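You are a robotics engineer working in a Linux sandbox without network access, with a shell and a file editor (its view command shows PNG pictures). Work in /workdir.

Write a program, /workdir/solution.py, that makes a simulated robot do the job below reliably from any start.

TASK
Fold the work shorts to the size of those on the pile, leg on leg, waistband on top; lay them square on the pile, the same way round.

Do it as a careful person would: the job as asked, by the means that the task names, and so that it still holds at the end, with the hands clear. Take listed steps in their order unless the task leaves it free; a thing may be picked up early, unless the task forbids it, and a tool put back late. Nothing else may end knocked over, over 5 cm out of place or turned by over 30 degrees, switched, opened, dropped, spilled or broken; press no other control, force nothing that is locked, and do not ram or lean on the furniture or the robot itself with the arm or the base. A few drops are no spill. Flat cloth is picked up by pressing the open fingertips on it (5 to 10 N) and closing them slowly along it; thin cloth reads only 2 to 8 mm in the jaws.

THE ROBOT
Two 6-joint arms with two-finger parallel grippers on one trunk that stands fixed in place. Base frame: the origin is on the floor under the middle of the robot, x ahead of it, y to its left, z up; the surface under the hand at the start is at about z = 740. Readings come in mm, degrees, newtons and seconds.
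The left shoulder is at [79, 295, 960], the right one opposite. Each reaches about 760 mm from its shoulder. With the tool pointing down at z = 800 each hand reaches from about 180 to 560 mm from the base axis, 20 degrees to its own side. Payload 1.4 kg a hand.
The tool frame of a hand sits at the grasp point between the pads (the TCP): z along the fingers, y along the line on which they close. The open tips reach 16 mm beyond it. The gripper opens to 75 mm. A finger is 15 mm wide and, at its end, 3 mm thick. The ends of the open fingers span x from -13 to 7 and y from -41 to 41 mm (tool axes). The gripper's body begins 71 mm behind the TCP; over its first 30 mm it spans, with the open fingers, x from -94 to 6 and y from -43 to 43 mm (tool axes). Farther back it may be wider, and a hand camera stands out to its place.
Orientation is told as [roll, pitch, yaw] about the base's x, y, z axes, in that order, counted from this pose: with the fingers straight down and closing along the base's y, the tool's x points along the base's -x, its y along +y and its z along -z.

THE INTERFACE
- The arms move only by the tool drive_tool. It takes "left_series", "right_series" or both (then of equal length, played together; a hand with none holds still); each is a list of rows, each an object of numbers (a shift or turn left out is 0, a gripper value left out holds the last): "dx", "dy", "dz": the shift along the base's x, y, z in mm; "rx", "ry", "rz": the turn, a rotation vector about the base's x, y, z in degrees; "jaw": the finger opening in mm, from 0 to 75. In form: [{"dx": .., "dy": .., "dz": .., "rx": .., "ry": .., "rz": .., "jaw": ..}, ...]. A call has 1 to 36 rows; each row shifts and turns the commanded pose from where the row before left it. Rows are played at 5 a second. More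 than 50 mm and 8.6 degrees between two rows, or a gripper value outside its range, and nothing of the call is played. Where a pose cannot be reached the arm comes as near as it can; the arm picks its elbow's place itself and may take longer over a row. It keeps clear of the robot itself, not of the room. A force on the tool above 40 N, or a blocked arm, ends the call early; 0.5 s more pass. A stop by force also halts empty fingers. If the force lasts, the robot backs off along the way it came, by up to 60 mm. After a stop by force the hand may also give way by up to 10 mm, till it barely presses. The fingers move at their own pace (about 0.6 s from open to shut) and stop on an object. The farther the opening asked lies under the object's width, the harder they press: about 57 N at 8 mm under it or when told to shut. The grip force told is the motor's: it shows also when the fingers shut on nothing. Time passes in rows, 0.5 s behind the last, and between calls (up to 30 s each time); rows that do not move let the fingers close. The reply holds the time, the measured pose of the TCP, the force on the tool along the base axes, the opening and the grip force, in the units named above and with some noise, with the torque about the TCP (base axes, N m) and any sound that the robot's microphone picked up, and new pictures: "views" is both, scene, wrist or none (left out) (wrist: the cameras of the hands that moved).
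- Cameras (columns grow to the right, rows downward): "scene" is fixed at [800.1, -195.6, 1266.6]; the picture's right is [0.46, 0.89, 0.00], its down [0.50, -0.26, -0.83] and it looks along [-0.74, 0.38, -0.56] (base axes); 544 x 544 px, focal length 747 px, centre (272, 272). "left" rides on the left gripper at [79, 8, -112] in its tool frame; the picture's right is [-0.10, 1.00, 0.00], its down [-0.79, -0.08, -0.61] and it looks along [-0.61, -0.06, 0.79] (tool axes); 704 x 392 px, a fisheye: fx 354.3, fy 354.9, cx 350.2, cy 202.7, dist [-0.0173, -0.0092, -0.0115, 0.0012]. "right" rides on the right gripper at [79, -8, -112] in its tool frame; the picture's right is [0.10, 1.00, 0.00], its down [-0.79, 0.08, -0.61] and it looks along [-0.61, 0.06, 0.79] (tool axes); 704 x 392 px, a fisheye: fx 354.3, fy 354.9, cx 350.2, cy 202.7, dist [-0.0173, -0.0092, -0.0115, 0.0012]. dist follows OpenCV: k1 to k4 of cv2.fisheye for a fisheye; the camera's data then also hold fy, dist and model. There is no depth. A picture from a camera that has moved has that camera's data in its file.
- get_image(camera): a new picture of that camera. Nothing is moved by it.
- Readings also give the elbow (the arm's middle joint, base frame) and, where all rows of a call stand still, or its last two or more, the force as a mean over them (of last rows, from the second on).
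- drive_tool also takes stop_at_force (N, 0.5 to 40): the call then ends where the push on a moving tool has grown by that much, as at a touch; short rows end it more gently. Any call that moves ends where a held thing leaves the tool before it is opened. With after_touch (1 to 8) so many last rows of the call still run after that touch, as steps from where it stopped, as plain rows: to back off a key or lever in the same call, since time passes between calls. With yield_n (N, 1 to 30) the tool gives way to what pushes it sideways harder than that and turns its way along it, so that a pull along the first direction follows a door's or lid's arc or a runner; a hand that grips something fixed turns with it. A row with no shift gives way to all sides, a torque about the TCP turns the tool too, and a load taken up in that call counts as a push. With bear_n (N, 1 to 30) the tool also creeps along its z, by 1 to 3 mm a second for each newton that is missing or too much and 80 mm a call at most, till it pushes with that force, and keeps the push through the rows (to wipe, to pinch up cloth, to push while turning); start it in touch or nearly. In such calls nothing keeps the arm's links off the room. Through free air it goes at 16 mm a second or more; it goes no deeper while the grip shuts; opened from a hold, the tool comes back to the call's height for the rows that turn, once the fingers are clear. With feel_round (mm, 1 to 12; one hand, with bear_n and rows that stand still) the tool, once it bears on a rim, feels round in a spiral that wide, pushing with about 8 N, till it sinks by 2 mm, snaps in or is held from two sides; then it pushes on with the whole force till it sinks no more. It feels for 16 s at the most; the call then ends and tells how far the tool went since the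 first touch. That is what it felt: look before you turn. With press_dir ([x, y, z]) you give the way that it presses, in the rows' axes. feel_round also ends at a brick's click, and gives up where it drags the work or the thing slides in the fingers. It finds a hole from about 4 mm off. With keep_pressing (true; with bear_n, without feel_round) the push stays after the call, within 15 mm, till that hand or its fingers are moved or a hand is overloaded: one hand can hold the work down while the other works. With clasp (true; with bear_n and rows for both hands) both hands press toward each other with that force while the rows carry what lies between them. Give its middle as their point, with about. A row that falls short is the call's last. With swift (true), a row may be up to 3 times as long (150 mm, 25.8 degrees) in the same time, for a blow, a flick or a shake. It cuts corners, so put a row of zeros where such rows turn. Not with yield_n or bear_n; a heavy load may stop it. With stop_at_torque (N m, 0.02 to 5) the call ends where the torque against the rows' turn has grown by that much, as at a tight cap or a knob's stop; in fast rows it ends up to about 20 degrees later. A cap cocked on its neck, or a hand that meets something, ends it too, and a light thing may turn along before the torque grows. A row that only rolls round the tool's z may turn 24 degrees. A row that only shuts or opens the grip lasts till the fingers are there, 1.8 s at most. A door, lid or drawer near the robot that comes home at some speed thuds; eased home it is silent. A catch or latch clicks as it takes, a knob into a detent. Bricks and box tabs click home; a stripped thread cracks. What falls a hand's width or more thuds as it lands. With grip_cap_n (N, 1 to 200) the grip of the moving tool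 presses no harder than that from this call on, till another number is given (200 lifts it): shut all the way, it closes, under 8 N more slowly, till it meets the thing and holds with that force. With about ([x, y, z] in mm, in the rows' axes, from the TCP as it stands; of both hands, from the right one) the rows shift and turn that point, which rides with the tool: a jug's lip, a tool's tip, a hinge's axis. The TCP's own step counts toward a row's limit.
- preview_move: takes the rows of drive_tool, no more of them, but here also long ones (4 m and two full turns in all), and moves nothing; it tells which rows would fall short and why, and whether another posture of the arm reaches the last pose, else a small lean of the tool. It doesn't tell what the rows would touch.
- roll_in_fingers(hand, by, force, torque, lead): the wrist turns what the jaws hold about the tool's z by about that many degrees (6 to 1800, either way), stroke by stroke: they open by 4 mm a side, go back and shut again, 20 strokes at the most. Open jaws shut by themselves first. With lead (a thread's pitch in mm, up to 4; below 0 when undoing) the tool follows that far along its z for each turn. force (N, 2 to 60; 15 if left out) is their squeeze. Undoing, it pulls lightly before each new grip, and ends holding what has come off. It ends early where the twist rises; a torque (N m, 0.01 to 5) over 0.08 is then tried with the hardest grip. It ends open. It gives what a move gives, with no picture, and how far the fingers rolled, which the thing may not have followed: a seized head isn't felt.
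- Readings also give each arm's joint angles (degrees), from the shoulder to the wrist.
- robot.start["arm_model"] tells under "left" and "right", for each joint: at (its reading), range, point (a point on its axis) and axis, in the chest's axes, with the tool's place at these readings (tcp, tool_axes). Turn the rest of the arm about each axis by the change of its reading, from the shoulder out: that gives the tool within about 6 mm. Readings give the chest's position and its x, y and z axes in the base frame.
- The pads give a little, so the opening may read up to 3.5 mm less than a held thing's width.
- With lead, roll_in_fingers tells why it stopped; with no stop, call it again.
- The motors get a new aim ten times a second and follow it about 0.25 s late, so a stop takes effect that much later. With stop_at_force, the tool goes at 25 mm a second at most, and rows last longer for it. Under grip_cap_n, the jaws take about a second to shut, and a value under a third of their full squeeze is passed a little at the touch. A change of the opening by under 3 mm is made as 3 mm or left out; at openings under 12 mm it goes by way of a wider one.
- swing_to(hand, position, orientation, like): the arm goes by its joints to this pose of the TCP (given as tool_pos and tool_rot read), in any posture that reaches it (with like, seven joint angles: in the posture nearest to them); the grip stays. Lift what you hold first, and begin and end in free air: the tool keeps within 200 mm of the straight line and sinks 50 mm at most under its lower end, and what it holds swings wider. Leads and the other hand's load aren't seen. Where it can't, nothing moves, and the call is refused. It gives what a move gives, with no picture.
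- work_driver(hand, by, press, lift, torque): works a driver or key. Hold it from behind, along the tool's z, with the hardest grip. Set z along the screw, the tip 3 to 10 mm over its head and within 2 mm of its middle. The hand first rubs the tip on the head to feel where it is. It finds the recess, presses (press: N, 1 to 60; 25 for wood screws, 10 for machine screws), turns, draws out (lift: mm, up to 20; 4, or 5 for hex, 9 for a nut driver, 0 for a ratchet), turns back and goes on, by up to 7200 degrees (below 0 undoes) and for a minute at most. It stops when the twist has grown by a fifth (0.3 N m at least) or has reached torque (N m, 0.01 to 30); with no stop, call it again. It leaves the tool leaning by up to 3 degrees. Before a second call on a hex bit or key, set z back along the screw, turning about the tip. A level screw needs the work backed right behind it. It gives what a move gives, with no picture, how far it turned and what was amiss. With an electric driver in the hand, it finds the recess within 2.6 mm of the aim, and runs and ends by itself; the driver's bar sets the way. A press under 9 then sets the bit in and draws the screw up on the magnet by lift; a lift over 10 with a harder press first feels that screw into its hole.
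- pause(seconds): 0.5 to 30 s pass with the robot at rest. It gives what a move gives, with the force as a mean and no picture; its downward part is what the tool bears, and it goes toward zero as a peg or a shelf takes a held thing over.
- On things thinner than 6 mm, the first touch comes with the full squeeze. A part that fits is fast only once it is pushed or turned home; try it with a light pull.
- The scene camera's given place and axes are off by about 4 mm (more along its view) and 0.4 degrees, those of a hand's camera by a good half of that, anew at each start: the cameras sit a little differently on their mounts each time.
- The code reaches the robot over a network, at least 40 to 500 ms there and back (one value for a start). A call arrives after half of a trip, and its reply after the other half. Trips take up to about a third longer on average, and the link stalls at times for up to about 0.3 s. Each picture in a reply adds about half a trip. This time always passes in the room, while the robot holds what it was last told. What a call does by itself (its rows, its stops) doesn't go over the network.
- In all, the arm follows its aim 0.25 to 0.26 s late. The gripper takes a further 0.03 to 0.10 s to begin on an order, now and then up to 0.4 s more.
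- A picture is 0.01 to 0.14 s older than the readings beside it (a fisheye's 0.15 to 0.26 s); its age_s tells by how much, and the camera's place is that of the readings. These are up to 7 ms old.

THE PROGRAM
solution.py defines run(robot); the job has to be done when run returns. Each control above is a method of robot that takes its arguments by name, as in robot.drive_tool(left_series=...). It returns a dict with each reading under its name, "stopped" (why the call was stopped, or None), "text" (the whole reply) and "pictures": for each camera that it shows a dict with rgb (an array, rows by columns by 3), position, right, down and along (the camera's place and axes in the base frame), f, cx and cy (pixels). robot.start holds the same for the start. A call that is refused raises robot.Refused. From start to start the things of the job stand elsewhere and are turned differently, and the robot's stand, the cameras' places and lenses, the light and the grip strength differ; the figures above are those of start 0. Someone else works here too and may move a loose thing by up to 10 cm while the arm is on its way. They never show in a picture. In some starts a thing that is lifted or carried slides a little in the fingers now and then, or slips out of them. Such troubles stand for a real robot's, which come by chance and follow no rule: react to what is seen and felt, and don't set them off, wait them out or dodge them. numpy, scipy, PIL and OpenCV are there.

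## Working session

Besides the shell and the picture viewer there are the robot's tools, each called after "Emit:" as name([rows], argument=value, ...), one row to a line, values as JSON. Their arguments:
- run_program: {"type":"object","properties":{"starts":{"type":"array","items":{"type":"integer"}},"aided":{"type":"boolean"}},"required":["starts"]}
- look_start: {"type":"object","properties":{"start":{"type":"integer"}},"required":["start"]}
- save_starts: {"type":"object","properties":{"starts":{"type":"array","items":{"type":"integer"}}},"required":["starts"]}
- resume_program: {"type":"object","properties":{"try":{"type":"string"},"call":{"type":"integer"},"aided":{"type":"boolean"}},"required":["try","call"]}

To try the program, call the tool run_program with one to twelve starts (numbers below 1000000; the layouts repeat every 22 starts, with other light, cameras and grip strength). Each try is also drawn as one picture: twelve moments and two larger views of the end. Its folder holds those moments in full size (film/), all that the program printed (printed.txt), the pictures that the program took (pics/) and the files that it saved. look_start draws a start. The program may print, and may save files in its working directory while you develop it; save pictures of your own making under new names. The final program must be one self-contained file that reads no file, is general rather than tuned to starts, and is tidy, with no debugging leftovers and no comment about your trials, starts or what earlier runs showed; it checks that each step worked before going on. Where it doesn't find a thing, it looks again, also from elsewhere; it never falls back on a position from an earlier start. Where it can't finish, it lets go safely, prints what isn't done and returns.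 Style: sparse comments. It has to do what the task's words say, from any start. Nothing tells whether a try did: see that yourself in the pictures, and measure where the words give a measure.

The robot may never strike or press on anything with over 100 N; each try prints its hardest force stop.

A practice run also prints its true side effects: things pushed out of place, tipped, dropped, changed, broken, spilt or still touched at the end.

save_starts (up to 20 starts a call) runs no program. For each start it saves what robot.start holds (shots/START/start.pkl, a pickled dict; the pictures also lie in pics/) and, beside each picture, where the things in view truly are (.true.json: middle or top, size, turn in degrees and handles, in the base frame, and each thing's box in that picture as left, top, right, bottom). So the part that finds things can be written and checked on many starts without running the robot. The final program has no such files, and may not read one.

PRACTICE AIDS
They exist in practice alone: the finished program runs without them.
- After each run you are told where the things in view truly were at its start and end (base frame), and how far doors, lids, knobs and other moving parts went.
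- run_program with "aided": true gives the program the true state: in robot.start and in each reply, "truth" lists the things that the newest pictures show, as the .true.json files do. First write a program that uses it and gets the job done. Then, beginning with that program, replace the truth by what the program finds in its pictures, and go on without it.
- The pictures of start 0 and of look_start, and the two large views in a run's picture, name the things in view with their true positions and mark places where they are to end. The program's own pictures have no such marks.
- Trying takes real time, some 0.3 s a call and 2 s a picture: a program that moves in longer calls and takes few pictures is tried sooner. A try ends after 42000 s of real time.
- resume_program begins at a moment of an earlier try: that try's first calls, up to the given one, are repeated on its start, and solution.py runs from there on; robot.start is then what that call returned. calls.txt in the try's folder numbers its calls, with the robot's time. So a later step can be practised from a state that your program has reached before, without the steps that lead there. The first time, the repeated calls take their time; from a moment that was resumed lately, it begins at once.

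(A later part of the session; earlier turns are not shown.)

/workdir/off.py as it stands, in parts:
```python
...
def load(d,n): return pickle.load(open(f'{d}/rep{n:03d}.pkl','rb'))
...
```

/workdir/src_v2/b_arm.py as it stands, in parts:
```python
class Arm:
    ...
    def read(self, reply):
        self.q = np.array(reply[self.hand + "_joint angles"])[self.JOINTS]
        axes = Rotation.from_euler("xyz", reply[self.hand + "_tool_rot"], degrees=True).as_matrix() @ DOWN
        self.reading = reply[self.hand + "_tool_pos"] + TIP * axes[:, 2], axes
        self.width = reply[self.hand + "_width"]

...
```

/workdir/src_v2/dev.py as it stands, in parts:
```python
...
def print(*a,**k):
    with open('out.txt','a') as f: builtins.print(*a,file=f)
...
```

```bash
cd /workdir && cat exp.py && cat dry.py off.py ends.py sheet.py
```

```text
def run(robot):
    j=Job(robot); b=j.body; A=j.arms; k=which()
    P=dict(uN=62,uF=445,wN=72,yF=-14,rows=4,roll=35,f2=9,r2=4,gam=0,over=0,diag=0,R=752,vR=-245,S0=(340,-270,33),S1=(245,110,26),dirn=50,uC=205,hitch=0)
    P.update({14:dict(over=10),36:dict(gam=15,over=6,vR=-255),58:dict(gam=28,vR=-255),80:dict(diag=130),102:dict(gam=15,diag=130,dirn=55),
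              3:dict(over=14),25:dict(gam=25,over=8,vR=-255),2:dict(gam=15),0:dict(gam=10),6:dict(over=4),9:dict(gam=15,diag=150),11:dict(diag=150,hitch=-90)}[k])
    shots=j.survey(); cells,rim=patches(*cloth_map(shots))[0]; sh=Shorts(cells,rim); F=sh.frame
    print(F.origin,F.yaw,sh.length,sh.crotch,sh.even)
    def up(g,d): return {h:(p+d*UP,R) for h,(p,R) in g.items()}
    def show(g): print('PLAN',{h:(p.round().tolist(),angles_of(R).round().tolist()) for h,(p,R) in g.items()}); return g
    def pinch(g,w,f=8,rows=P['rows']):
        b.move(up(g,18),step=15,jaw=w); b.settle(g)
        b.move(g,step=6,push={h:-f*UP for h in g})
        b.jaws({h:np.r_[np.linspace(w[h],14,rows)[1:],0,0] for h in g})
        for h in g: A[h].touched(TABLE)
        return {h:(A[h].pose()[0],g[h][1]) for h in g}
    far=F.world([P['uF'],0])-A['left'].base
    if np.linalg.norm(far)>672:
        way=spin(90+np.clip((F.origin[0]-190)*.4,-20,20))[:,0]; s=next(s for s in range(0,400,5) if np.linalg.norm(far+s*way)<650)
        e=way@spin(F.yaw); u=215+250*e[0]/e[1]
        g=show({'left':A['left'].pose_like(F.at(u,sh.half_width(u)-40,2),P['hitch'],0,width=45,costs=(3,1,0),rise=45)})
        b.swing(up(g,45)); pinch(g,{'left':45},rows=3); g2={'left':(g['left'][0]+np.r_[way*s,0],g['left'][1])}
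        b.move(up(g,25),step=10,push={'left':UP}); b.move(up(g2,25),up(g2,10),step=15,push={'left':0*UP}); b.jaws({'left':[25,50]}); b.move(up(g2,60))
        S=final_look(j,[{'left':((480,250,980),-20,0),'right':((480,-150,980),20,0)},{'left':((310,260,960),-95,0),'right':((310,-200,960),95,0)}]); mosaic(S,'drag.png')
        F,share=fit_outline(sh.rim,patches(*cloth_map(S))[0][1],Frame(F.origin+way*s,F.yaw)); print('DRAG',s,way,F.origin,F.yaw,share)
    g={'right':A['right'].pose_like(F.at(sh.crotch+12,0,2),F.yaw,0,width=75,costs=(3,1,0),rise=45)}
    b.swing(dict(up(g,45),left=((520,260,900),aim(-20,30))),views='both',rest=1,jaw={h:75 for h in HANDS}); j.look(); pinch(g,{'right':75})
    b.move(up(g,25),step=10,push={'right':0*UP}); b.jaws({'right':[20,40]}); b.move(up(g,70),jaw={'right':75})
    g=show({'right':A['right'].pose_like(F.at(P['uN'],0,2),F.yaw,0,width=75,costs=(3,1,0),rise=45),
       'left':A['left'].pose_like(F.at(P['uF'],0,2),F.yaw+P['yF'],25,width=75,costs=(2,1,0),rise=45)})
    b.swing({'right':(g['right'][0]+[20,0,110],g['right'][1])})
    b.swing(up(g,45),views='both',rest=1); print([s.marks for s in j.look()])
    g=pinch(g,{'right':P['wN'],'left':75})
    b.move(up(g,30),step=10,push={h:1.5*UP for h in HANDS})
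    span=np.linalg.norm(g['left'][0]-g['right'][0])-3; print('span',span); a0={h:angles_of(R)-[F.yaw,0,0] for h,(p,R) in g.items()}
    def stage(x,y,yaw,zn,zf,roll=0):
        G=Frame([x,y],yaw)
        return show({h:A[h].pose_like(G.at(u,0,z),a0[h][0]+yaw,a0[h][1],roll,costs=(1,1.5,.7)) for h,u,z in (('right',0,zn),('left',(span**2-(zn-zf)**2)**.5,zf))})
    x,y=g['right'][0][:2]; Ln=283-P['wN']/2; Lf=165
    S0,S1=np.array(P['S0'],float),np.array(P['S1'],float)
    b.move(stage(x+10,y-30,F.yaw+6,130,110),stage(x+40,y-90,15,Ln+45,Lf+60),stage(*S0,Ln+45,Lf+55),step=25,views='both',rest=2)
    def down(s,roll=0,dz=0):
        K=[0,.2,.42,.62,.78,.91,1]
        return stage(*(S0+s*(S1-S0)),np.interp(s,K,[Ln+22,Ln-8,Ln-38,Ln-82,Ln-145,52,20])+dz,np.interp(s,K,[Lf+30,Lf+5,Lf-15,Lf-38,Lf-78,44,20])+dz,roll)
    b.move(down(0),down(.2),step=20); b.move(down(.42),down(.62),step=20,views='scene')
    b.move(down(.78,-10),down(.91,-20),down(1,-25),step=20,push={h:0*UP for h in HANDS})
    b.jaws({h:[25,50] for h in HANDS})
    b.move(down(1.07,-20,8),down(1.1,-10,80),step=20)
    T=DEV['pile']; psi=T['yaw']+90; c=np.array(T['centre'][:2])
    S=final_look(j,[{'left':((480,260,980),-35,0),'right':((350,-140,980),80,-15)},{'left':((330,200,980),-80,-15),'right':((c[0],c[1]+120,990),-90,-25)}])
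    mosaic(S,'half.png'); SP=final_look(j,[{'right':((c[0],c[1]-60,990),-90,-25)}]); mosaic([s for s in S[3:]+SP if s.arm is A['right']],'pile.png',772)
    G=Frame(Frame(S1[:2],S1[2]).world([-P['uN'],60]),S1[2]-4)
    cells,rim=min(patches(*cloth_map(S)),key=lambda p:np.linalg.norm(p[0].mean(0)-G.world([240,-140])))
    outline=np.vstack([sh.rim[sh.rim[:,1]<0],np.c_[np.arange(sh.crotch,sh.length),0*np.arange(sh.crotch,sh.length)]])
    G,share=fit_outline(outline,rim,G); print('half',G.origin,G.yaw,share); print('HALF',G.local(np.array(DEV['truth']['own_corners']+[DEV['truth']['neck']])).round().astype(int).tolist(),DEV['truth']['top_z'])
    u,v=G.local(rim).T; V={'left':min(v[(abs(u-q)<8)].max() for q in (P['uC']-36,P['uC']+36))-20 if len(u)>9 else -30,'right':P['vR']}; print(V)
    g=show({h:A[h].pose_like(G.at(P['uC'],V[h],4),G.yaw-90,l,width=75,costs=(3,1,0),rise=45) for h,l in (('left',46),('right',0))})
    b.swing({'left':A['left'].pose_like(g['left'][0]+[0,40,130],G.yaw-90,30),'right':A['right'].pose_like(g['right'][0]+[0,-60,130],G.yaw-90,0)},jaw={h:75 for h in HANDS})
    b.swing(up(g,45),views='both',rest=1); print([s.marks for s in j.look()])
    g=pinch(g,{h:75 for h in HANDS},P['f2'],P['r2'])
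    b.move(up(g,30),step=10,push={h:1.5*UP for h in HANDS})
    span=np.linalg.norm(g['left'][0]-g['right'][0])-3; print('span',span); a0={h:angles_of(R)-[G.yaw,0,0] for h,(p,R) in g.items()}; Lw,Ll=443-P['uC'],P['uC']-37
    def held(p,yaw,z,roll,tilt=0):
        H=Frame(p,yaw); t=np.radians(tilt)
        return show({h:A[h].pose_like(H.at(0,-v*np.cos(t),z+v*np.sin(t)),a0[h][0]+yaw,a0[h][1]+tilt,roll,width=30,costs=(1.5,1.5,.3)) for h,v in (('left',0),('right',span))})
    Q=Frame(Frame(c,psi).world([-139,158]),psi); pull=P['diag']*spin(psi+P['dirn'])[:,0]; Q1=Frame(Q.origin+pull,psi)
    def spot(d):
        for side in np.arange(0,600,2.):
            p=Q1.world([32+d,V['left']+side])
            if np.linalg.norm(p-A['left'].base)<P['R']: return p
    p0=spot(0)
    alpha=next(a for a in range(0,90) if np.linalg.norm(p0+290*spin(psi+a)[:,0]-A['left'].base)<P['R']); e=spin(psi+alpha)[:,0]
    gam=min(P['gam'],alpha); print('alpha',alpha,'short',Q1.local(p0)[1]-V['left'],'gam',gam)
    def lay(d,z,tilt=gam): return held(p0+d*e,psi+alpha,32+z,P['roll'],tilt)
    p=g['left'][0][:2]
    b.move(held(p,G.yaw,150,5),held(p+[20,-20],G.yaw,Lw+60,20),step=20)
    b.move(lay(290,Lw+28),step=25,views='both',rest=2)
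    b.move(lay(290,Lw-12),lay(250,Lw-42),lay(210,Ll+4),lay(165,Ll-18),lay(120,Ll-46),step=20)
    b.move(lay(70,80),lay(30,45),lay(0,27,gam*.8),step=20,views='wrist',push={h:.4*UP for h in HANDS}); rel()
    def swept(a,tilt=0,d=0): return held(spot(d),psi+a,59,P['roll'],tilt)
    end=swept(0); st=[swept(a,max(a-alpha+gam,0)*.8,span*np.sin(np.radians(max(-a,0)))*0) for a in np.linspace(alpha,-P['over'],5)[1:]]
    b.move(*st,step=12); rel()
    if P['over']: b.move(end,step=12); rel()
    def off(h,d): return {h:A[h].pose_like(end[h][0]+np.r_[spin(psi)@d[:2],d[2]],*angles_of(end[h][1]),width=35,costs=(1,1,.5))}
    b.jaws({'left':[20,35]}); b.move(off('left',[-12,45,18]),off('left',[0,90,110]),step=20)
    if P['diag']:
        S=final_look(j,[{'left':((400,-100,900),-60,35)}]); mosaic(S,'mid.png',760); rel()
        for i in range(3):
            end=off('right',np.r_[-P['diag']/3*spin(P['dirn'])[:,0],0]); b.move(end,step=12,push={'right':np.r_[-pull/P['diag'],.4]}); rel()
    b.jaws({'right':[20,35]}); b.move(off('right',[-35,0,22]),off('right',[-35,0,110]),step=20,push={'right':0*UP})
    S=final_look(j,[{'left':((400,-100,900),-60,35),'right':((c[0],c[1]-60,990),-90,-25)},{'right':((c[0],c[1]+130,990),-90,-25),'left':((400,0,900),-60,35)}])
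    mosaic([s for s in S if s.arm and s.arm.hand=='right'],'end.png',780); print('FINAL'); rel()
# kinematic dry run of solution.py: no cloth, no pictures
import sys,pickle,os,glob,json,builtins
src=open('solution.py').read()
for k in map(int,sys.argv[1:]):
    G={}; exec(src,G); np=G['np']; G['print']=builtins.print; G['which']=lambda k=k:k; k%=22
    st=pickle.load(open(f'shots/{k}/start.pkl','rb'))
    T=[t for f in glob.glob(f'shots/{k}/**/*.true.json',recursive=True) for t in (lambda j:j if isinstance(j,list) else j.get('things',j.get('truth')))(json.load(open(f))) if t['name']=='work shorts'][0]
    class R: start=st
    B=G['Body']; B.__init__=G['_init']; play=B.play
    def fplay(s,paths,**o):
        gs=[s.gap({h:paths[h][i] if h in paths else a.goal for h,a in s.arms.items()},max(a.width for a in s.arms.values())) for i in range(len(next(iter(paths.values()))))]
        cl=min(s.arms[h].clearance(*s.arms[h].true_chain(q)[:2],s.arms[h].width) for h in paths for q in paths[h])
        print('  play',len(gs),'gap',round(min(gs)),round(gs[-1]),'clear',round(cl)); return play(s,paths,**o)
    def drive(s,series,**o):
        for h,rows in series.items():
            s.arms[h].q=s.arms[h].goal.copy()
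            for r in rows: s.arms[h].width=max(r.get('jaw',s.arms[h].width),3)
        return True
    B.play=fplay; B.drive=drive
    class Sh:
        def __init__(s,*a): s.frame=G['Frame']([T['own_corners'][0][0],T['neck'][1]],0); s.length=480; s.crotch=185; s.even=1
        def half_width(s,u): return np.interp(u,[0,100,180,200,300,400,450,480],[317,311,295,285,267,223,199,197])
    G['Shorts']=Sh; G['patches']=lambda *a:[(0,0)]; G['cloth_map']=lambda *a:(0,0); G['mosaic']=lambda *a:0
    G['Eyes'].shots=lambda s,*a:[]; G['Eyes'].calibrate=lambda s,*a:0
    G['patches']=lambda *a:[(np.zeros((2,2)),np.zeros((2,2)))]; Sh.rim=np.zeros((2,2)); G['fit_outline']=lambda o,r,f:(f,1)
    PILES={3:(446,-542,-95),4:(412,-527,-80),14:(426,-531,-88),0:(331,-448,-99),2:(338,-514,-86),5:(372,-531,-76),6:(320,-429,-90),7:(433,-532,-96),8:(372,-511,-86),9:(437,-601,-93),11:(457,-582,-79),12:(361,-455,-94),13:(429,-529,-85),15:(315,-536,-96),16:(318,-520,-86),18:(374,-576,-91),19:(350,-551,-106),21:(396,-558,-82)}
    G['DEV']['pile']=dict(centre=PILES[k][:2],yaw=PILES[k][2]); G['DEV']['truth']=T
    print('START',k,Sh().frame.origin)
    try: G['run'](R)
    except G['Trouble'] as e: print('TROUBLE',e)
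import pickle,glob,sys,time,os
exec(''.join(open(f).read() for f in sorted(glob.glob('src/[a-d]_*.py'))))
np.set_printoptions(precision=1,suppress=True,linewidth=200)
class Fake: pass
def load(d,n): return pickle.load(open(f'{d}/rep{n:03d}.pkl','rb'))
def setup(d,ns):
    r=Fake(); r.start=load(d,0); b=Body(r); e=Eyes(b); shots=[]
    for n in ns: shots+=get(e,d,n)
    e.calibrate(shots); return b,e,shots
def get(e,d,n):
    r=load(d,n)
    for a in e.body.arms.values(): a.read(r)
    return e.shots(r)
def px(P): return np.int32(np.round(np.stack([(GRID[0,-1,1]-np.array(P)[...,1])/CELL,(GRID[-1,0,0]-np.array(P)[...,0])/CELL],-1)))
import sys,glob,cv2,numpy as np,os
# ends.py RUN name:y0:y1,... [starts]   one row per name
n=int(sys.argv[1]); W=int(os.environ.get('W',1800))
ds=[f'runs/{n:03d}_start{s}' for s in sys.argv[3:]] or sorted(glob.glob(f'runs/{n:03d}_*'))
rows=[]
for k in range(0,len(ds),6):
 for spec in sys.argv[2].split(','):
  name,y0,y1=spec.split(':'); ims=[]
  for d in ds[k:k+6]:
    im=cv2.imread(f'{d}/{name}.png') if os.path.exists(f'{d}/{name}.png') else np.zeros((750,1350,3),np.uint8)
    im=im[(70 if int(y0)>0 else 170):730,500-int(y0):500-int(y1)]; sc=min(W/min(len(ds),6)/im.shape[1],1); im=cv2.resize(im,None,fx=sc,fy=sc,interpolation=cv2.INTER_AREA)
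    im=np.clip(im*1.3,0,255).astype(np.uint8); cv2.putText(im,d.split('start')[-1]+' '+name,(5,20),0,.6,(0,255,255),2); ims.append(im)
  rows.append(np.hstack(ims))
w=max(r.shape[1] for r in rows)
cv2.imwrite('tmp/a.png',np.vstack([np.pad(r,((0,0),(0,w-r.shape[1]),(0,0))) for r in rows]))
import sys,glob,cv2,numpy as np,os
ds=sys.argv[1].split(','); pats=sys.argv[2:] or ['0[1-9]*','00[1-9]*']
Hh=int(os.environ.get('H',200)); W=int(os.environ.get('W',1850))
rows=[]
for d in ds:
    n,s=d.split(':'); d=sorted(glob.glob(f'runs/{int(n):03d}_*start{s}' if n else f'runs/*start{s}'))[-1]
    fs=sorted(set(f for p in pats for f in glob.glob(f'{d}/pics/{p}.png')))
    rows.append([])
    for f in fs:
        im=cv2.imread(f); im=cv2.resize(im,(im.shape[1]*Hh//im.shape[0],Hh),interpolation=cv2.INTER_AREA)
        if 'scene' not in f: im=im[::-1,::-1].copy()
        cv2.putText(im,s+' '+os.path.basename(f)[:-4],(5,15),0,.5,(0,255,255),1)
        if sum(i.shape[1] for i in rows[-1])+im.shape[1]>W: rows.append([])
        rows[-1].append(im)
rows=[np.hstack(r) for r in rows if r]; w=max(r.shape[1] for r in rows)
cv2.imwrite(os.environ.get('O','tmp/a.png'),np.vstack([np.pad(r,((0,0),(0,w-r.shape[1]),(0,0))) for r in rows]))
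```

```bash
cd /workdir && python3 ends.py 19 half:380:-220,end:-270:-790 14 36 80 9 11 25 && ls runs/019_start80 runs/019_start80/pics && cat runs/019_start80/out.txt | cut -c1-220
```

```text
runs/019_start80:
calls.txt
end.png
film
film.png
half.png
log.pkl
mid.png
out.txt
pics
pile.png
printed.txt
rep000.pkl
rep001.pkl
rep002.pkl
rep003.pkl
rep004.pkl
rep013.pkl
rep019.pkl
rep021.pkl
rep025.pkl
rep026.pkl
rep027.pkl
rep029.pkl
rep036.pkl
rep038.pkl
rep042.pkl
rep048.pkl
rep049.pkl
solution.py

runs/019_start80/pics:
000_left.json
000_left.png
000_right.json
000_right.png
000_scene.json
000_scene.png
001_left.json
001_left.png
001_right.json
001_right.png
002_left.json
002_left.png
002_right.json
002_right.png
002_scene.json
002_scene.png
003_left.json
003_left.png
003_right.json
003_right.png
004_left.json
004_left.png
004_right.json
004_right.png
004_scene.json
004_scene.png
016_left.json
016_left.png
016_right.json
016_right.png
016_scene.json
016_scene.png
023_left.json
023_left.png
023_right.json
023_right.png
023_scene.json
023_scene.png
025_scene.json
025_scene.png
030_left.json
030_left.png
030_right.json
030_right.png
030_scene.json
030_scene.png
031_left.json
031_left.png
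031_right.json
031_right.png
031_scene.json
031_scene.png
032_right.json
032_right.png
032_scene.json
032_scene.png
035_left.json
035_left.png
035_right.json
035_right.png
035_scene.json
035_scene.png
043_left.json
043_left.png
043_right.json
043_right.png
043_scene.json
043_scene.png
045_left.json
045_left.png
045_right.json
045_right.png
051_left.json
051_left.png
051_scene.json
051_scene.png
058_left.json
058_left.png
058_right.json
058_right.png
058_scene.json
058_scene.png
059_left.json
059_left.png
059_right.json
059_right.png
059_scene.json
059_scene.png
   T [[190, 297, 747], [190, -337, 746], [670, -218, 747], [669, 175, 751]] neck [670 -20 742] top 758.0 open 1.0
#1 t 3.2 real 8 rows 7 gap 231 
    l [517.9 202.5 936.9] err[-2.   2.5  1.9][0.2 0.3 0.7] F[-7.3, 1.3, -1.7] w75.1 g0.1
    r [ 517.8 -200.6  939.5] err[-2.2 -0.7  4.5][ 0.1 -0.2 -0.5] F[-7.5, -1.3, -2.5] w75.1 g0.1
   T [[190, 297, 747], [190, -337, 746], [670, -218, 747], [669, 175, 751]] neck [670 -20 742] top 758.0 open 1.0
#2 t 7.1 real 13 rows 11 gap 541 
    l [301.3 451.  958.2] err[ 1.3  1.1 -1.8][0.1 0.2 0.1] F[4.2, 1.0, 1.6] w75.1 g0.0
    r [ 299.3 -448.9  957.9] err[-0.8  1.1 -2.1][ 0.3  0.5 -0.7] F[5.2, -1.4, 0.4] w75.1 g0.0
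   T [[190, 297, 747], [190, -337, 746], [670, -218, 747], [669, 175, 751]] neck [670 -20 742] top 758.0 open 1.0
#3 t 11.6 real 21 rows 14 gap 262 
    l [309.7 230.8 960.8] err[-0.3  0.8  0.8][-0.   0.4  0.3] F[3.8, -1.1, 2.1] w75.1 g0.1
    r [ 310.4 -228.4  958.8] err[ 0.4  1.6 -1.2][-0.1  0.5 -0.3] F[3.8, 1.9, 1.9] w75.1 g0.0
   T [[190, 297, 747], [190, -337, 746], [670, -218, 747], [669, 175, 751]] neck [670 -20 742] top 758.0 open 1.0
[188.9 -18.8] -0.3744416758418083 475.56495359746896 183.13333117237784 1.0
#4 t 16.6 real 26 rows 15 gap 158 
    r [383.1 -20.8 788. ] err[-0.9 -0.8  1. ][ 0.2 -0.2  0.8] F[-3.5, -4.3, 0.3] w75.1 g0.1
    l [516.7 261.1 901. ] err[-3.2  1.1  1. ][0.4 0.6 0.1] F[-7.2, 0.0, -1.2] w75.1 g0.1
   T [[190, 297, 747], [190, -337, 746], [670, -218, 747], [669, 175, 751]] neck [670 -20 742] top 758.0 open 1.0
#5 t 19.2 real 29 rows 2 gap 165 
    r [381.4 -22.7 762.8] err[-2.7 -2.7  2.8][-0.4  0.2  0.4] F[1.0, -0.1, 2.0] w75.1 g0.0
   T [[190, 297, 747], [190, -337, 746], [670, -218, 747], [669, 175, 751]] neck [670 -20 742] top 758.0 open 1.0
#6 t 20.2 real 30 rows 1 gap 166 
    r [383.5 -20.7 757.7] err[-0.5 -0.7 -2.3][-0.2 -0.1 -0.1] F[-4.2, -4.6, 1.1] w75.1 g0.1
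   T [[190, 297, 747], [190, -337, 746], [670, -218, 747], [669, 175, 751]] neck [670 -20 742] top 758.0 open 1.0
#7 t 21.7 real 38 rows 4 gap 173 
    r [382.3 -21.6 742.3] err[-1.8 -1.6  0.3][-0.3  0.1 -0.2] F[0.4, -0.4, 10.5] w75.1 g0.0
   T [[190, 297, 746], [190, -337, 746], [670, -218, 746], [669, 174, 750]] neck [670 -20 742] top 758.0 open 1.0
#8 t 29.7 real 155 rows 5 gap 172 
    r [382.6 -20.6 742.3] err[-1.5 -0.6  0.2][-0.   0.1 -0.2] F[1.9, 0.4, 11.1] w6.2 g7.9
   T [[193, 269, 750], [191, -305, 744], [653, -216, 745], [654, 170, 752]] neck [667 -20 742] top 770.0 open 0.95
#9 t 31.5 real 176 rows 3 gap 164 
    r [381.3 -20.3 758.5] err[-2.8 -0.3 -8.5][-0.3  0.5 -0.1] F[0.0, -0.2, -3.7] w3.8 g58.0
   T [[192, 267, 751], [190, -304, 744], [652, -215, 745], [653, 169, 753]] neck [667 -20 742] top 785.0 open 0.94
#10 t 33.0 real 184 rows 2 gap 164 
    r [378.9 -21.1 759.8] err[-5.1 -1.1 -7.3][-0.6  1.  -0. ] F[-0.3, -1.0, -2.0] w39.7 g0.0
   T [[191, 268, 750], [190, -304, 744], [652, -215, 745], [654, 169, 752]] neck [667 -20 742] top 775.0 open 0.94
#11 t 34.0 real 184 rows 2 gap 150 
    r [386.1 -16.3 806.6] err[ 2.1  3.7 -5.4][ 0.6 -0.4 -0. ] F[-0.8, -0.2, -0.7] w74.8 g0.1
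   T [[191, 268, 750], [190, -304, 744], [652, -215, 745], [654, 169, 752]] neck [667 -20 742] top 775.0 open 0.94
PLAN {'right': ([251.0, -19.0, 742.0], [-0.0, -6.0, 0.0]), 'left': ([634.0, -22.0, 742.0], [-14.0, 43.0, 0.0])}
#12 t 35.3 real 185 rows 3 gap 191 
    r [269.5 -21.5 847.8] err[-1.4 -2.4 -4.2][-0.6  0.4  0.9] F[3.4, 3.0, -0.4] w74.8 g0.1
   T [[191, 268, 750], [190, -304, 744], [652, -215, 745], [654, 169, 752]] neck [667 -20 742] top 775.0 open 0.94
#13 t 38.0 real 187 rows 10 gap 43 
    r [251.5 -17.8 789.1] err[0.6 1.4 2.1][ 0.2 -0.3  0. ] F[0.6, -1.3, 1.1] w74.8 g0.0
    l [627.8 -24.8 789.9] err[-6.1 -3.   2.9][ 0.3  0.6 -0.6] F[-9.4, 6.5, 0.7] w75.1 g0.1
   T [[191, 268, 750], [190, -304, 744], [652, -215, 745], [654, 169, 752]] neck [667 -20 742] top 775.0 open 0.94
[56, 133, 82]
#14 t 40.4 real 190 rows 2 gap 49 
    l [631.9 -23.2 767.2] err[-1.9 -1.4  7.2][-0.   0.3 -0.2] F[1.3, -1.5, 0.8] w75.1 g0.0
    r [249.3 -20.9 761.9] err[-1.6 -1.8  1.9][-0.5  0.2 -0.4] F[-0.3, -0.6, 1.5] w71.8 g0.0
   T [[191, 268, 750], [190, -304, 744], [652, -215, 745], [654, 169, 752]] neck [667 -20 742] top 775.0 open 0.94
#15 t 41.2 real 191 rows 1 gap 47 
    r [250.8 -18.4 759.5] err[-0.1  0.7 -0.5][ 0.2 -0.2  0.3] F[-0.3, -0.6, 1.4] w71.8 g0.1
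    l [633.4 -23.8 760.5] err[-0.4 -2.   0.5][-0.1  0.  -0.1] F[-1.1, 1.7, 1.6] w75.1 g0.1
   T [[191, 268, 750], [190, -304, 744], [652, -215, 745], [654, 169, 752]] neck [667 -20 742] top 775.0 open 0.94
#16 t 42.7 real 201 rows 4 gap 52 
    l [625.5 -18.6 742.3] err[-8.3  3.2  0.3][0.9 1.6 0.1] F[-5.5, 3.5, 12.1] w75.1 g0.0
    r [249.5 -20.8 743.5] err[-1.4 -1.7  1.5][-0.2 -0.1  0.4] F[1.7, -1.4, 9.7] w71.8 g0.1
   T [[191, 268, 750], [190, -304, 744], [652, -215, 745], [654, 169, 752]] neck [666 -20 742] top 775.0 open 0.94
#17 t 50.4 real 310 rows 5 gap 51 
    r [249.1 -19.4 743.5] err[-1.8 -0.3  1.5][ 0.1 -0.1  0.5] F[1.1, -0.8, 11.8] w4.3 g10.6
    l [629.5 -19.6 741.7] err[-4.4  2.2 -0.3][0.5 0.6 0.4] F[-1.8, 1.4, 11.0] w7.6 g21.2
   T [[179, 235, 754], [178, -273, 743], [665, -187, 746], [663, 139, 753]] neck [664 -15 771] top 778.0 open 0.87
#18 t 51.9 real 331 rows 4 gap 46 
    l [632.  -20.9 768.9] err[ 1.4 -0.5 -5.6][-0.1 -0.5  0.5] F[6.7, -4.0, -2.6] w7.3 g19.7
    r [249.3 -19.3 770. ] err[ 1.1  1.1 -2. ][0.2 0.  0.4] F[1.4, 0.4, -1.9] w4.3 g9.9
   T [[178, 232, 755], [178, -269, 744], [664, -184, 746], [662, 138, 753]] neck [664 -15 791] top 801.0 open 0.86
span 379.3742670696148
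PLAN {'right': ([258.0, -51.0, 870.0], [6.0, -6.0, 0.0]), 'left': ([635.0, -13.0, 850.0], [-8.0, 43.0, -6.0])}
PLAN {'right': ([288.0, -111.0, 1032.0], [11.0, 3.0, 18.0]), 'left': ([649.0, -14.0, 965.0], [1.0, 52.0, -18.0])}
PLAN {'right': ([340.0, -270.0, 1032.0], [37.0, 3.0, -18.0]), 'left': ([652.0, -67.0, 960.0], [15.0, 49.0, -36.0])}
#19 t 57.3 real 391 rows 22 gap 151 
    l [649.8 -69.1 968.1] err[-2.5 -1.9  8.1][-0.6 -0.3 -0.6] F[-8.3, 5.0, -2.8] w6.5 g15.3
    r [ 342.5 -266.2 1029.7] err[ 2.4  3.7 -2.3][ 0.3  0.3 -0.3] F[3.9, 2.2, 0.7] w4.3 g10.4
   T [[301, -343, 782], [329, -365, 787], [668, -78, 802], [642, -44, 806]] neck [673 -38 982] top 1056.0 open 0.13
PLAN {'right': ([340.0, -270.0, 1009.0], [37.0, -0.0, -12.0]), 'left': ([652.0, -67.0, 935.0], [19.0, 46.0, -36.0])}
PLAN {'right': ([321.0, -194.0, 979.0], [32.0, -0.0, 0.0]), 'left': ([639.0, 1.0, 910.0], [14.0, 49.0, -12.0])}
#20 t 59.9 real 418 rows 7 gap 137 
    l [640.5  -9.5 917.7] err[  1.8 -10.9   7.7][-2.5 -1.1 -0.2] F[3.2, -3.2, -0.2] w5.9 g11.3
    r [ 323.4 -193.9  980.3] err[2.3 0.1 1.3][-0.2 -0.9  1. ] F[-1.6, -0.9, -1.3] w4.3 g10.5
   T [[248, -276, 745], [265, -295, 748], [670, -45, 754], [633, 3, 754]] neck [664  11 937] top 1010.0 open 0.16
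PLAN {'right': ([300.0, -110.0, 949.0], [30.0, -6.0, -0.0]), 'left': ([624.0, 77.0, 890.0], [16.0, 43.0, 0.0])}
PLAN {'right': ([281.0, -34.0, 905.0], [29.0, -6.0, 0.0]), 'left': ([612.0, 147.0, 867.0], [15.0, 43.0, 0.0])}
#21 t 62.8 real 446 rows 10 gap 76 
    l [608.7 146.5 856.1] err[ -3.6  -0.1 -10.9][0.4 1.7 0.4] F[7.8, -3.9, -0.4] w5.9 g10.7
    r [281.3 -33.8 909. ] err[0.2 0.5 4. ][ 0.3 -0.8  0.9] F[-4.1, -3.5, -3.1] w4.3 g9.9
   T [[240, -184, 741], [245, -190, 759], [668, 54, 750], [655, 73, 741]] neck [639 161 875] top 942.0 open 0.29
PLAN {'right': ([266.0, 26.0, 842.0], [28.0, -6.0, -10.0]), 'left': ([602.0, 202.0, 827.0], [14.0, 43.0, -10.0])}
PLAN {'right': ([254.0, 76.0, 792.0], [27.0, -3.0, -14.0]), 'left': ([593.0, 246.0, 784.0], [13.0, 43.0, -20.0])}
PLAN {'right': ([245.0, 110.0, 760.0], [22.0, -6.0, -7.0]), 'left': ([586.0, 276.0, 760.0], [12.0, 43.0, -25.0])}
#22 t 66.5 real 486 rows 12 gap 89 
    l [579.8 273.2 756.6] err[-6.2 -3.1 -3.4][ 0.2  1.7 -0.1] F[0.5, -0.3, 1.8] w5.9 g11.7
    r [245.8 109.  765.5] err[ 0.8 -1.2  5.5][-0.3 -0.7  0.7] F[-4.2, -7.9, 0.4] w4.3 g10.0
   T [[280, -141, 741], [284, -146, 760], [683, 142, 755], [668, 155, 742]] neck [610 297 773] top 796.0 open 0.46
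#23 t 67.9 real 500 rows 2 gap 89 
    l [583.8 274.4 760.1] err[-2.2 -1.8  0.1][ 0.   0.3 -0.4] F[0.0, -0.6, 1.7] w50.0 g0.2
    r [245.5 112.3 766.5] err[0.5 2.1 6.5][ 0.6 -0.1  0. ] F[-2.6, -4.0, -0.2] w50.2 g0.1
   T [[280, -140, 741], [284, -146, 760], [684, 140, 756], [669, 154, 742]] neck [602 313 760] top 772.0 open 0.5
PLAN {'right': ([238.0, 137.0, 768.0], [26.0, -3.0, -2.0]), 'left': ([581.0, 300.0, 768.0], [12.0, 43.0, -20.0])}
PLAN {'right': ([236.0, 148.0, 840.0], [21.0, -0.0, 2.0]), 'left': ([578.0, 310.0, 840.0], [11.0, 43.0, -10.0])}
#24 t 70.0 real 510 rows 6 gap 82 
    l [582.4 309.8 837.8] err[ 4.  -0.3 -2.2][-0.9 -1.1 -0. ] F[-1.2, 0.5, -2.6] w50.0 g0.0
    r [234.5 147.  831.6] err[-1.  -1.2 -8.4][-0.8  0.2  0.4] F[0.0, -0.6, -1.9] w50.2 g0.1
   T [[280, -140, 741], [284, -146, 760], [684, 141, 756], [669, 154, 742]] neck [601 316 744] top 770.0 open 0.5
#25 t 73.0 real 514 rows 11 gap 226 
    l [482.5 260.  982.2] err[ 2.5 -0.   2.2][-0.1 -1.   0.3] F[-6.8, 2.6, -3.6] w13.8 g0.2
    r [ 346.7 -140.3  979.9] err[-3.3 -0.4 -0.1][-0.3  0.7 -1. ] F[3.5, 3.8, 2.5] w14.3 g0.1
   T [[280, -140, 741], [284, -146, 760], [684, 141, 756], [669, 154, 742]] neck [601 316 744] top 770.0 open 0.5
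#26 t 80.3 real 520 rows 26 gap 410 
    l [329.3 201.4 978.4] err[-0.7  1.4 -1.6][ 0.1  0.5 -0. ] F[4.2, -1.9, 0.6] w13.8 g0.2
    r [ 424.2 -413.2  991.4] err[-1.8 -2.2  1.3][-0.6 -0.4  0.3] F[-4.6, 3.2, -2.5] w14.3 g0.0
   T [[280, -140, 741], [284, -146, 760], [684, 141, 756], [669, 154, 742]] neck [601 316 744] top 770.0 open 0.5
#27 t 84.3 real 525 rows 6 gap 430 
    r [ 424.4 -594.5  994. ] err[-1.6 -3.5  4. ][-0.7  0.1 -0.5] F[-4.9, 7.3, -3.5] w14.3 g0.1
   T [[280, -140, 741], [284, -146, 760], [684, 141, 756], [669, 154, 742]] neck [601 316 744] top 770.0 open 0.5
half [168.4 144.9] 20.625827023214654 1.0
HALF [[4, -306], [6, -313], [481, -185], [472, -168], [465, 8]] 770.0
{'left': np.float64(-33.054535713646544), 'right': -245}
PLAN {'left': ([372.0, 186.0, 744.0], [-69.0, 46.0, 0.0]), 'right': ([447.0, -12.0, 744.0], [-69.0, -0.0, 0.0])}
#28 t 89.6 real 529 rows 15 gap 164 
    l [366.7 229.7 871.5] err[-5.1  3.6 -2.5][1.2 1.4 0.4] F[3.7, -0.5, 0.1] w75.1 g0.1
    r [443.8 -69.2 870.6] err[-2.8  2.9 -3.4][0.3 1.3 1.3] F[4.4, 3.5, 0.8] w74.8 g0.1
   T [[280, -140, 741], [284, -146, 760], [684, 141, 756], [669, 154, 742]] neck [601 316 744] top 770.0 open 0.5
#29 t 91.0 real 531 rows 4 gap 112 
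    l [365.7 187.9 785.7] err[-6.2  1.8 -3.3][0.6 1.6 0.1] F[0.4, -0.2, 2.3] w75.1 g0.1
    r [444.3 -11.3 792.3] err[-2.3  0.8  3.3][-0.3 -0.1  0.7] F[-4.9, -4.2, -0.5] w74.8 g0.1
   T [[280, -140, 741], [284, -146, 760], [684, 141, 756], [669, 154, 742]] neck [601 316 744] top 770.0 open 0.5
[68, 161, 0]
#30 t 93.2 real 536 rows 2 gap 113 
    l [366.5 187.6 760.8] err[-5.4  1.5 -1.2][0.4 1.6 0.6] F[0.0, 1.1, 2.0] w75.1 g0.1
    r [444.  -11.9 767. ] err[-2.6  0.1  5. ][-0.5  0.1  0.3] F[1.4, -0.6, 1.1] w74.8 g0.1
   T [[280, -140, 741], [284, -146, 760], [684, 141, 756], [669, 154, 742]] neck [601 316 744] top 767.0 open 0.5
#31 t 94.2 real 545 rows 1 gap 110 
    l [371.4 184.6 761.7] err[-0.4 -1.5 -0.3][-0.5 -0.1 -0.1] F[0.9, 0.6, 1.5] w75.1 g0.1
    r [449.5  -8.3 763.8] err[2.9 3.8 1.8][ 0.7 -0.7 -0. ] F[-0.2, 0.1, 1.3] w74.8 g0.0
   T [[280, -140, 741], [284, -146, 760], [684, 141, 756], [669, 154, 742]] neck [601 316 744] top 767.0 open 0.5
#32 t 95.7 real 561 rows 4 gap 113 
    l [366.1 187.6 743.7] err[-5.7  1.5 -0.4][ 0.5  0.5 -0.5] F[-3.3, 1.7, 15.9] w74.8 g0.1
    r [439.6 -15.1 742.2] err[-7.  -3.1 -1.8][-0.6  1.1 -0.1] F[-1.4, -0.9, 9.7] w74.5 g0.1
   T [[280, -140, 741], [284, -145, 760], [683, 140, 758], [669, 152, 742]] neck [600 316 744] top 763.0 open 0.5
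#33 t 108.0 real 712 rows 5 gap 104 
    l [377.8 188.2 744.2] err[6.  2.1 0.1][ 0.9 -2.4 -0.4] F[-0.3, 0.0, 9.3] w8.9 g24.3
    r [438.1 -13.4 742. ] err[-8.5 -1.4 -2. ][-0.1  1.5 -0.1] F[-3.5, -2.5, 10.2] w10.3 g49.9
   T [[306, -124, 742], [311, -128, 761], [664, 120, 763], [660, 139, 743]] neck [595 301 752] top 785.0 open 0.44
#34 t 109.6 real 732 rows 4 gap 97 
    l [381.1 186.8 776. ] err[ 2.5 -1.3  1.2][ 0.  -1.2 -0.5] F[-1.6, -1.4, -3.0] w8.1 g19.5
    r [434.1 -10.4 768.2] err[-3.1  3.4 -2.2][ 0.6  0.8 -0. ] F[6.0, 2.8, -2.2] w10.0 g48.3
   T [[307, -121, 742], [311, -125, 761], [659, 121, 768], [658, 138, 743]] neck [593 300 751] top 810.0 open 0.43
span 207.53726174722772
alpha 27 short -2.842170943040401e-14 gam 0
PLAN {'left': ([379.0, 188.0, 890.0], [-69.0, 46.0, 5.0]), 'right': ([452.0, -6.0, 890.0], [-69.0, 0.0, 5.0])}
PLAN {'left': ([399.0, 168.0, 1038.0], [-69.0, 46.0, 20.0]), 'right': ([472.0, -26.0, 1038.0], [-69.0, -0.0, 20.0])}
#35 t 113.5 real 765 rows 15 gap 101 
    l [ 402.6  168.  1038.7] err[ 4.1 -0.   0.6][-0.8 -0.7 -0.1] F[-0.3, 0.3, -3.5] w8.1 g20.0
    r [ 473.5  -22.7 1035.9] err[ 1.8  3.2 -2.1][ 0.4 -0.1  0. ] F[-0.4, -0.4, -2.9] w9.5 g45.0
   T [[469, -84, 865], [443, -96, 880], [510, 54, 800], [469, 49, 777]] neck [452 217 801] top 1072.0 open 0.1
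PLAN {'left': ([648.0, -167.0, 1038.0], [-65.0, 52.0, 83.0]), 'right': ([749.0, -348.0, 1038.0], [-61.0, 3.0, 77.0])}
#36 t 118.5 real 811 rows 20 gap 109 
    l [ 647.9 -168.6 1049.5] err[-0.5 -1.7 11.6][-1.1 -0.8 -0.2] F[-8.5, 8.1, -2.4] w6.5 g9.5
    r [ 745.3 -347.8 1048.9] err[-3.6  0.4 10.8][ 0.3 -0.5  0.4] F[-7.9, 2.4, -0.9] w8.4 g38.9
   T [[759, -406, 881], [740, -419, 890], [790, -272, 828], [747, -282, 796]] neck [ 739 -124  821] top 1063.0 open 0.11
PLAN {'left': ([648.0, -167.0, 998.0], [-65.0, 49.0, 83.0]), 'right': ([749.0, -348.0, 998.0], [-65.0, -0.0, 71.0])}
PLAN {'left': ([613.0, -186.0, 968.0], [-65.0, 52.0, 59.0]), 'right': ([714.0, -368.0, 968.0], [-61.0, -0.0, 65.0])}
PLAN {'left': ([578.0, -206.0, 944.0], [-61.0, 49.0, 65.0]), 'right': ([679.0, -387.0, 944.0], [-61.0, 0.0, 53.0])}
PLAN {'left': ([539.0, -227.0, 922.0], [-61.0, 49.0, 59.0]), 'right': ([640.0, -409.0, 922.0], [-61.0, -0.0, 47.0])}
PLAN {'left': ([500.0, -249.0, 894.0], [-61.0, 49.0, 53.0]), 'right': ([600.0, -431.0, 894.0], [-61.0, -0.0, 35.0])}
#37 t 123.4 real 851 rows 16 gap 101 
    l [ 499.5 -253.7  908.6] err[-0.1 -4.4 14.6][-1.4 -1.2 -0.3] F[-4.8, 8.4, -0.6] w6.2 g9.7
    r [ 604.8 -428.   901.9] err[4.4 2.7 7.8][ 0.8 -1.2  0. ] F[-6.5, 3.6, -2.5] w8.9 g41.2
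   T [[646, -455, 741], [638, -487, 741], [732, -286, 761], [713, -288, 742]] neck [ 623 -140  744] top 933.0 open 0.2
PLAN {'left': ([456.0, -273.0, 852.0], [-61.0, 49.0, 47.0]), 'right': ([557.0, -455.0, 852.0], [-61.0, -0.0, 35.0])}
PLAN {'left': ([421.0, -293.0, 817.0], [-65.0, 49.0, 35.0]), 'right': ([522.0, -474.0, 817.0], [-61.0, -0.0, 35.0])}
PLAN {'left': ([395.0, -307.0, 799.0], [-65.0, 49.0, 35.0]), 'right': ([495.0, -489.0, 799.0], [-61.0, -0.0, 35.0])}
#38 t 126.2 real 885 rows 9 gap 112 
    l [ 395.9 -306.7  802.3] err[1.2 0.8 3.3][-0.1 -0.3  0.2] F[-4.6, 11.7, 1.1] w6.2 g8.7
    r [ 493.2 -484.7  792.7] err[-2.3  4.2 -6.4][ 1.8  1.2 -0.4] F[5.5, -3.3, -2.3] w8.9 g41.2
   T [[665, -453, 751], [645, -480, 742], [689, -320, 776], [692, -302, 743]] neck [ 608 -159  758] top 821.0 open 0.3
REL [[381, -88], [360, -115], [409, 44], [413, 62], [334, 207]] 821.0 C [[106, 87], [225, -160], [381, -88], [334, 207]] [426.0, -531.0, 764.0] -88.0
PLAN {'left': ([395.0, -307.0, 799.0], [-88.0, 46.0, 35.0]), 'right': ([402.0, -515.0, 799.0], [-88.0, -0.0, 35.0])}
PLAN {'left': ([395.0, -307.0, 799.0], [-68.0, 49.0, 35.0]), 'right': ([473.0, -500.0, 799.0], [-68.0, -0.0, 35.0])}
PLAN {'left': ([395.0, -307.0, 799.0], [-74.0, 46.0, 35.0]), 'right': ([450.0, -507.0, 799.0], [-75.0, -0.0, 35.0])}
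PLAN {'left': ([395.0, -307.0, 799.0], [-81.0, 46.0, 35.0]), 'right': ([426.0, -513.0, 799.0], [-81.0, -0.0, 35.0])}
PLAN {'left': ([395.0, -307.0, 799.0], [-88.0, 46.0, 35.0]), 'right': ([402.0, -515.0, 799.0], [-88.0, -0.0, 35.0])}
#39 t 130.1 real 938 rows 12 gap 106 
    l [ 393.4 -303.4  786.3] err[ -1.3   4.  -12.7][1.2 0.6 0.8] F[4.2, -9.5, -2.5] w6.2 g8.4
    r [ 402.  -504.5  796.1] err[-0.1 10.4 -3. ][2.2 0.1 1.4] F[4.8, -2.0, -2.2] w8.9 g40.5
   T [[584, -535, 773], [570, -550, 767], [650, -432, 771], [653, -416, 742]] neck [ 639 -250  756] top 825.0 open 0.3
REL [[297, -168], [282, -182], [366, -67], [370, -51], [362, 115]] 825.0 C [[106, 93], [114, -176], [297, -168], [362, 115]] [426.0, -531.0, 764.0] -88.0
#40 t 131.8 real 959 rows 2 gap 107 
    l [ 391.6 -304.6  784.9] err[ -3.1   2.9 -14. ][1.1 0.4 0.1] F[-0.5, 0.9, -0.6] w35.4 g0.1
   T [[584, -535, 772], [570, -550, 766], [650, -432, 769], [652, -416, 742]] neck [ 639 -250  756] top 825.0 open 0.3
#41 t 134.4 real 989 rows 9 gap 185 
    l [ 396.3 -222.8  912.9] err[ 4.8 -5.3  3.9][-1.4 -1.  -0.1] F[2.6, -4.9, -0.5] w35.4 g0.1
   T [[584, -535, 772], [570, -551, 766], [650, -432, 770], [652, -417, 742]] neck [ 639 -250  756] top 825.0 open 0.31
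#42 t 136.8 real 1014 rows 8 gap 286 
    l [ 402.9 -100.3  893.9] err[ 2.9 -0.3 -6.1][ 0.2 -0.3  0. ] F[-1.5, -0.1, -3.4] w14.3 g0.1
   T [[584, -536, 772], [570, -551, 766], [650, -432, 770], [652, -417, 742]] neck [ 639 -250  756] top 825.0 open 0.31
REL [[297, -168], [282, -182], [366, -66], [369, -51], [362, 116]] 825.0 C [[88, 101], [115, -176], [297, -168], [362, 116]] [426.0, -532.0, 764.0] -88.0
#43 t 139.5 real 1043 rows 4 gap 309 
    r [ 376.3 -546.8  802.6] err[0.9 2.2 3.5][ 0.5 -0.2 -0.3] F[-2.2, 6.5, -0.1] w8.6 g40.4
   T [[557, -576, 781], [544, -590, 773], [624, -471, 772], [624, -456, 742]] neck [ 610 -289  753] top 832.0 open 0.3
REL [[268, -207], [255, -220], [339, -104], [340, -89], [331, 78]] 832.0 C [[59, 61], [88, -217], [268, -207], [331, 78]] [426.0, -532.0, 764.0] -88.0
#44 t 141.0 real 1058 rows 4 gap 314 
    r [ 348.7 -580.8  802. ] err[0.  2.4 2.9][ 0.4 -0.5 -0.2] F[-0.4, 6.7, -0.3] w8.6 g40.4
   T [[530, -613, 783], [517, -626, 773], [601, -511, 783], [599, -489, 742]] neck [ 587 -324  753] top 831.0 open 0.31
REL [[240, -243], [227, -255], [315, -143], [313, -121], [307, 44]] 831.0 C [[36, 37], [59, -249], [240, -243], [307, 44]] [426.0, -532.0, 764.0] -88.0
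#45 t 142.6 real 1071 rows 4 gap 317 
    r [ 322.4 -616.7  802. ] err[0.4 0.6 2.9][ 0.1 -0.5 -0.5] F[0.0, 6.7, -0.6] w8.6 g40.5
   T [[504, -651, 783], [490, -665, 774], [574, -548, 797], [585, -525, 768]] neck [ 567 -362  789] top 831.0 open 0.32
REL [[213, -280], [198, -293], [286, -179], [298, -157], [286, 7]] 831.0 C [[7, -1], [30, -285], [213, -280], [286, 7]] [426.0, -532.0, 764.0] -88.0
#46 t 144.0 real 1082 rows 2 gap 310 
    r [ 321.1 -620.   803.5] err[-0.9 -2.7  4.4][-0.5 -0.6 -0.2] F[-0.8, 4.7, 0.7] w34.8 g0.1
   T [[504, -651, 783], [490, -665, 774], [574, -548, 796], [585, -525, 768]] neck [ 567 -362  788] top 818.0 open 0.32
#47 t 146.4 real 1098 rows 8 gap 312 
    r [ 286.6 -623.   905.1] err[-0.4 -4.5 -4. ][-0.6  0.1 -0.3] F[-0.5, -0.6, -2.1] w34.8 g0.1
   T [[504, -651, 783], [490, -665, 774], [575, -548, 796], [585, -525, 768]] neck [ 567 -362  789] top 801.0 open 0.32
#48 t 148.4 real 1101 rows 6 gap 307 
    l [ 400.9 -102.   895.9] err[ 0.9 -2.  -4.1][0.1 0.2 0.1] F[2.7, -3.8, -0.8] w14.3 g0.1
    r [ 429.2 -588.2  996.5] err[3.1 2.8 6.5][-0.9 -1.2  0.8] F[-4.3, 7.3, -4.7] w13.8 g0.1
   T [[504, -651, 783], [490, -665, 774], [575, -548, 796], [585, -525, 768]] neck [ 567 -362  789] top 801.0 open 0.32
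#49 t 151.9 real 1105 rows 6 gap 330 
    r [ 423.3 -397.4  986.1] err[-2.7  3.5 -4. ][0.7 0.9 0.2] F[2.6, -3.2, 1.5] w13.8 g0.0
    l [399.1   0.9 895.8] err[-0.8  1.  -4.2][0.6 0.5 0.1] F[3.9, -3.5, 0.3] w14.3 g0.0
   T [[504, -651, 783], [490, -665, 774], [575, -548, 796], [585, -525, 768]] neck [ 567 -362  789] top 801.0 open 0.32
FINAL
REL [[213, -280], [198, -293], [287, -179], [298, -157], [286, 7]] 801.0 C [[7, -1], [23, -288], [208, -285], [286, 7]] [426.0, -532.0, 764.0] -88.0
```

View /workdir/tmp/a.png

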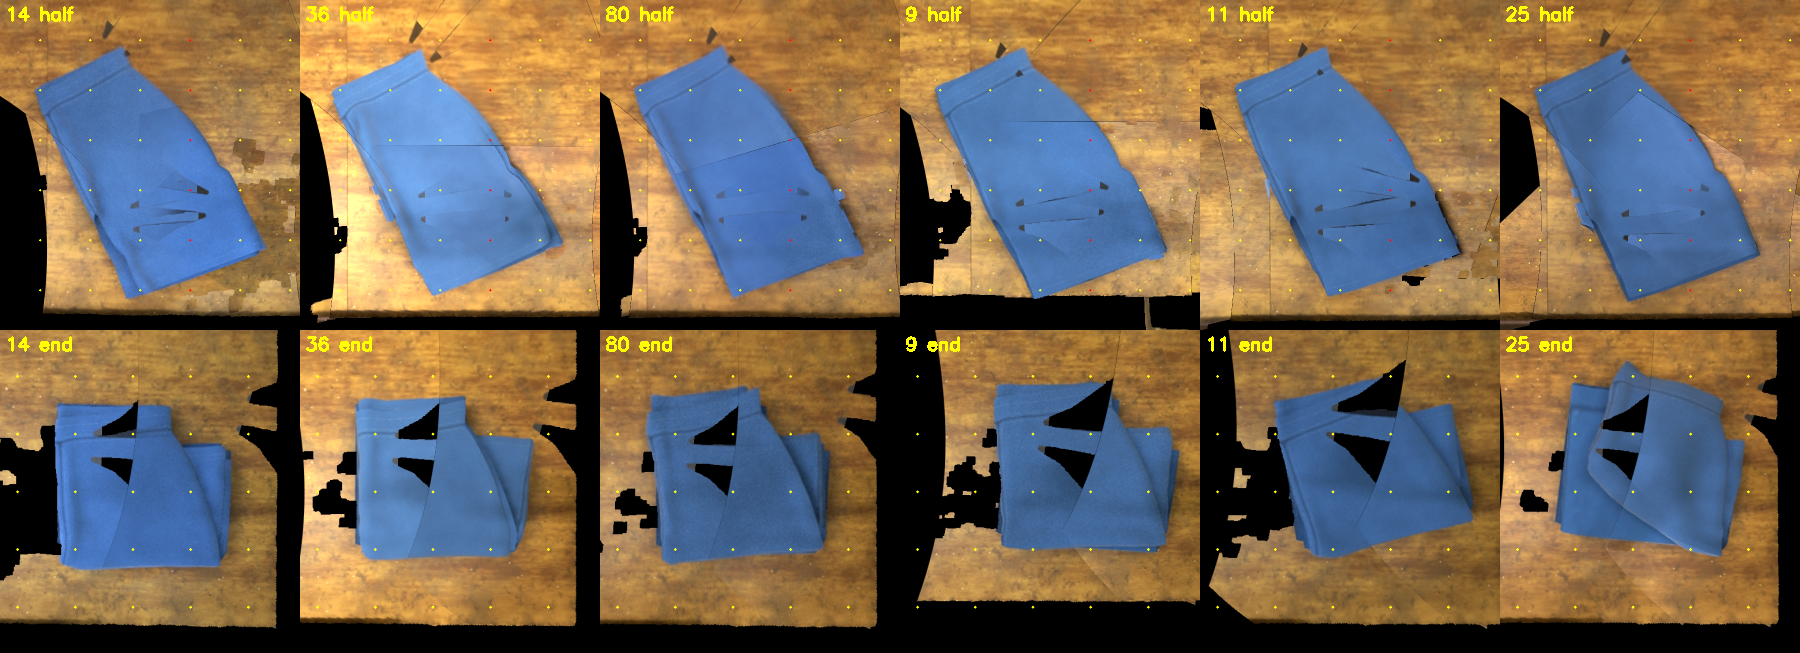

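```bash
cd /workdir && cat > t17.py <<'E'
exec(open('off.py').read())
ims=[]
for s in [0,6,9,14]:
    d=f'runs/019_start{s}'
    row=[]
    for n,c in [(0,'scene'),(2,'right'),(3,'left'),(1,'right')]:
        im=load(d,n)['pictures'][c]['rgb'][...,::-1]
        if c!='scene': im=im[::-1,::-1]
        row.append(cv2.resize(im,(im.shape[1]*280//im.shape[0],280)))
    ims.append(np.hstack(row))
cv2.imwrite('tmp/a.png',np.vstack(ims))
E
python3 t17.py; nproc; tail -30 runs/019_start80/printed.txt; python3 - <<'E'
import pickle
r=pickle.load(open('/workdir/runs/019_start80/rep049.pkl','rb'))
for t in r['truth']: print(t)
E
```

```text
2
{'name': 'work shorts', 'centre': [417.0, -502.0, 781.0], 'corners': [[289.0, -380.0, 796.0], [315.0, -666.0, 773.0], [499.0, -657.0, 773.0], [567.0, -362.0, 789.0]], 'top_z': 801.0, 'own_corners': [[504.0, -651.0, 783.0], [490.0, -665.0, 774.0], [575.0, -548.0, 796.0], [585.0, -525.0, 768.0]], 'lies_open': 0.32, 'neck': [567.0, -362.0, 789.0]}
{'name': 'folded work shorts', 'centre': [426.0, -532.0, 764.0], 'size': [317.0, 278.0, 16.0], 'yaw': -88.0, 'tilt': 0, 'foot_top_z': [756.0, 772.0]}
{'name': 'folded work shorts', 'centre': [431.0, -525.0, 748.0], 'size': [317.0, 278.0, 16.0], 'yaw': -91.0, 'tilt': 0, 'foot_top_z': [740.0, 756.0]}
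```

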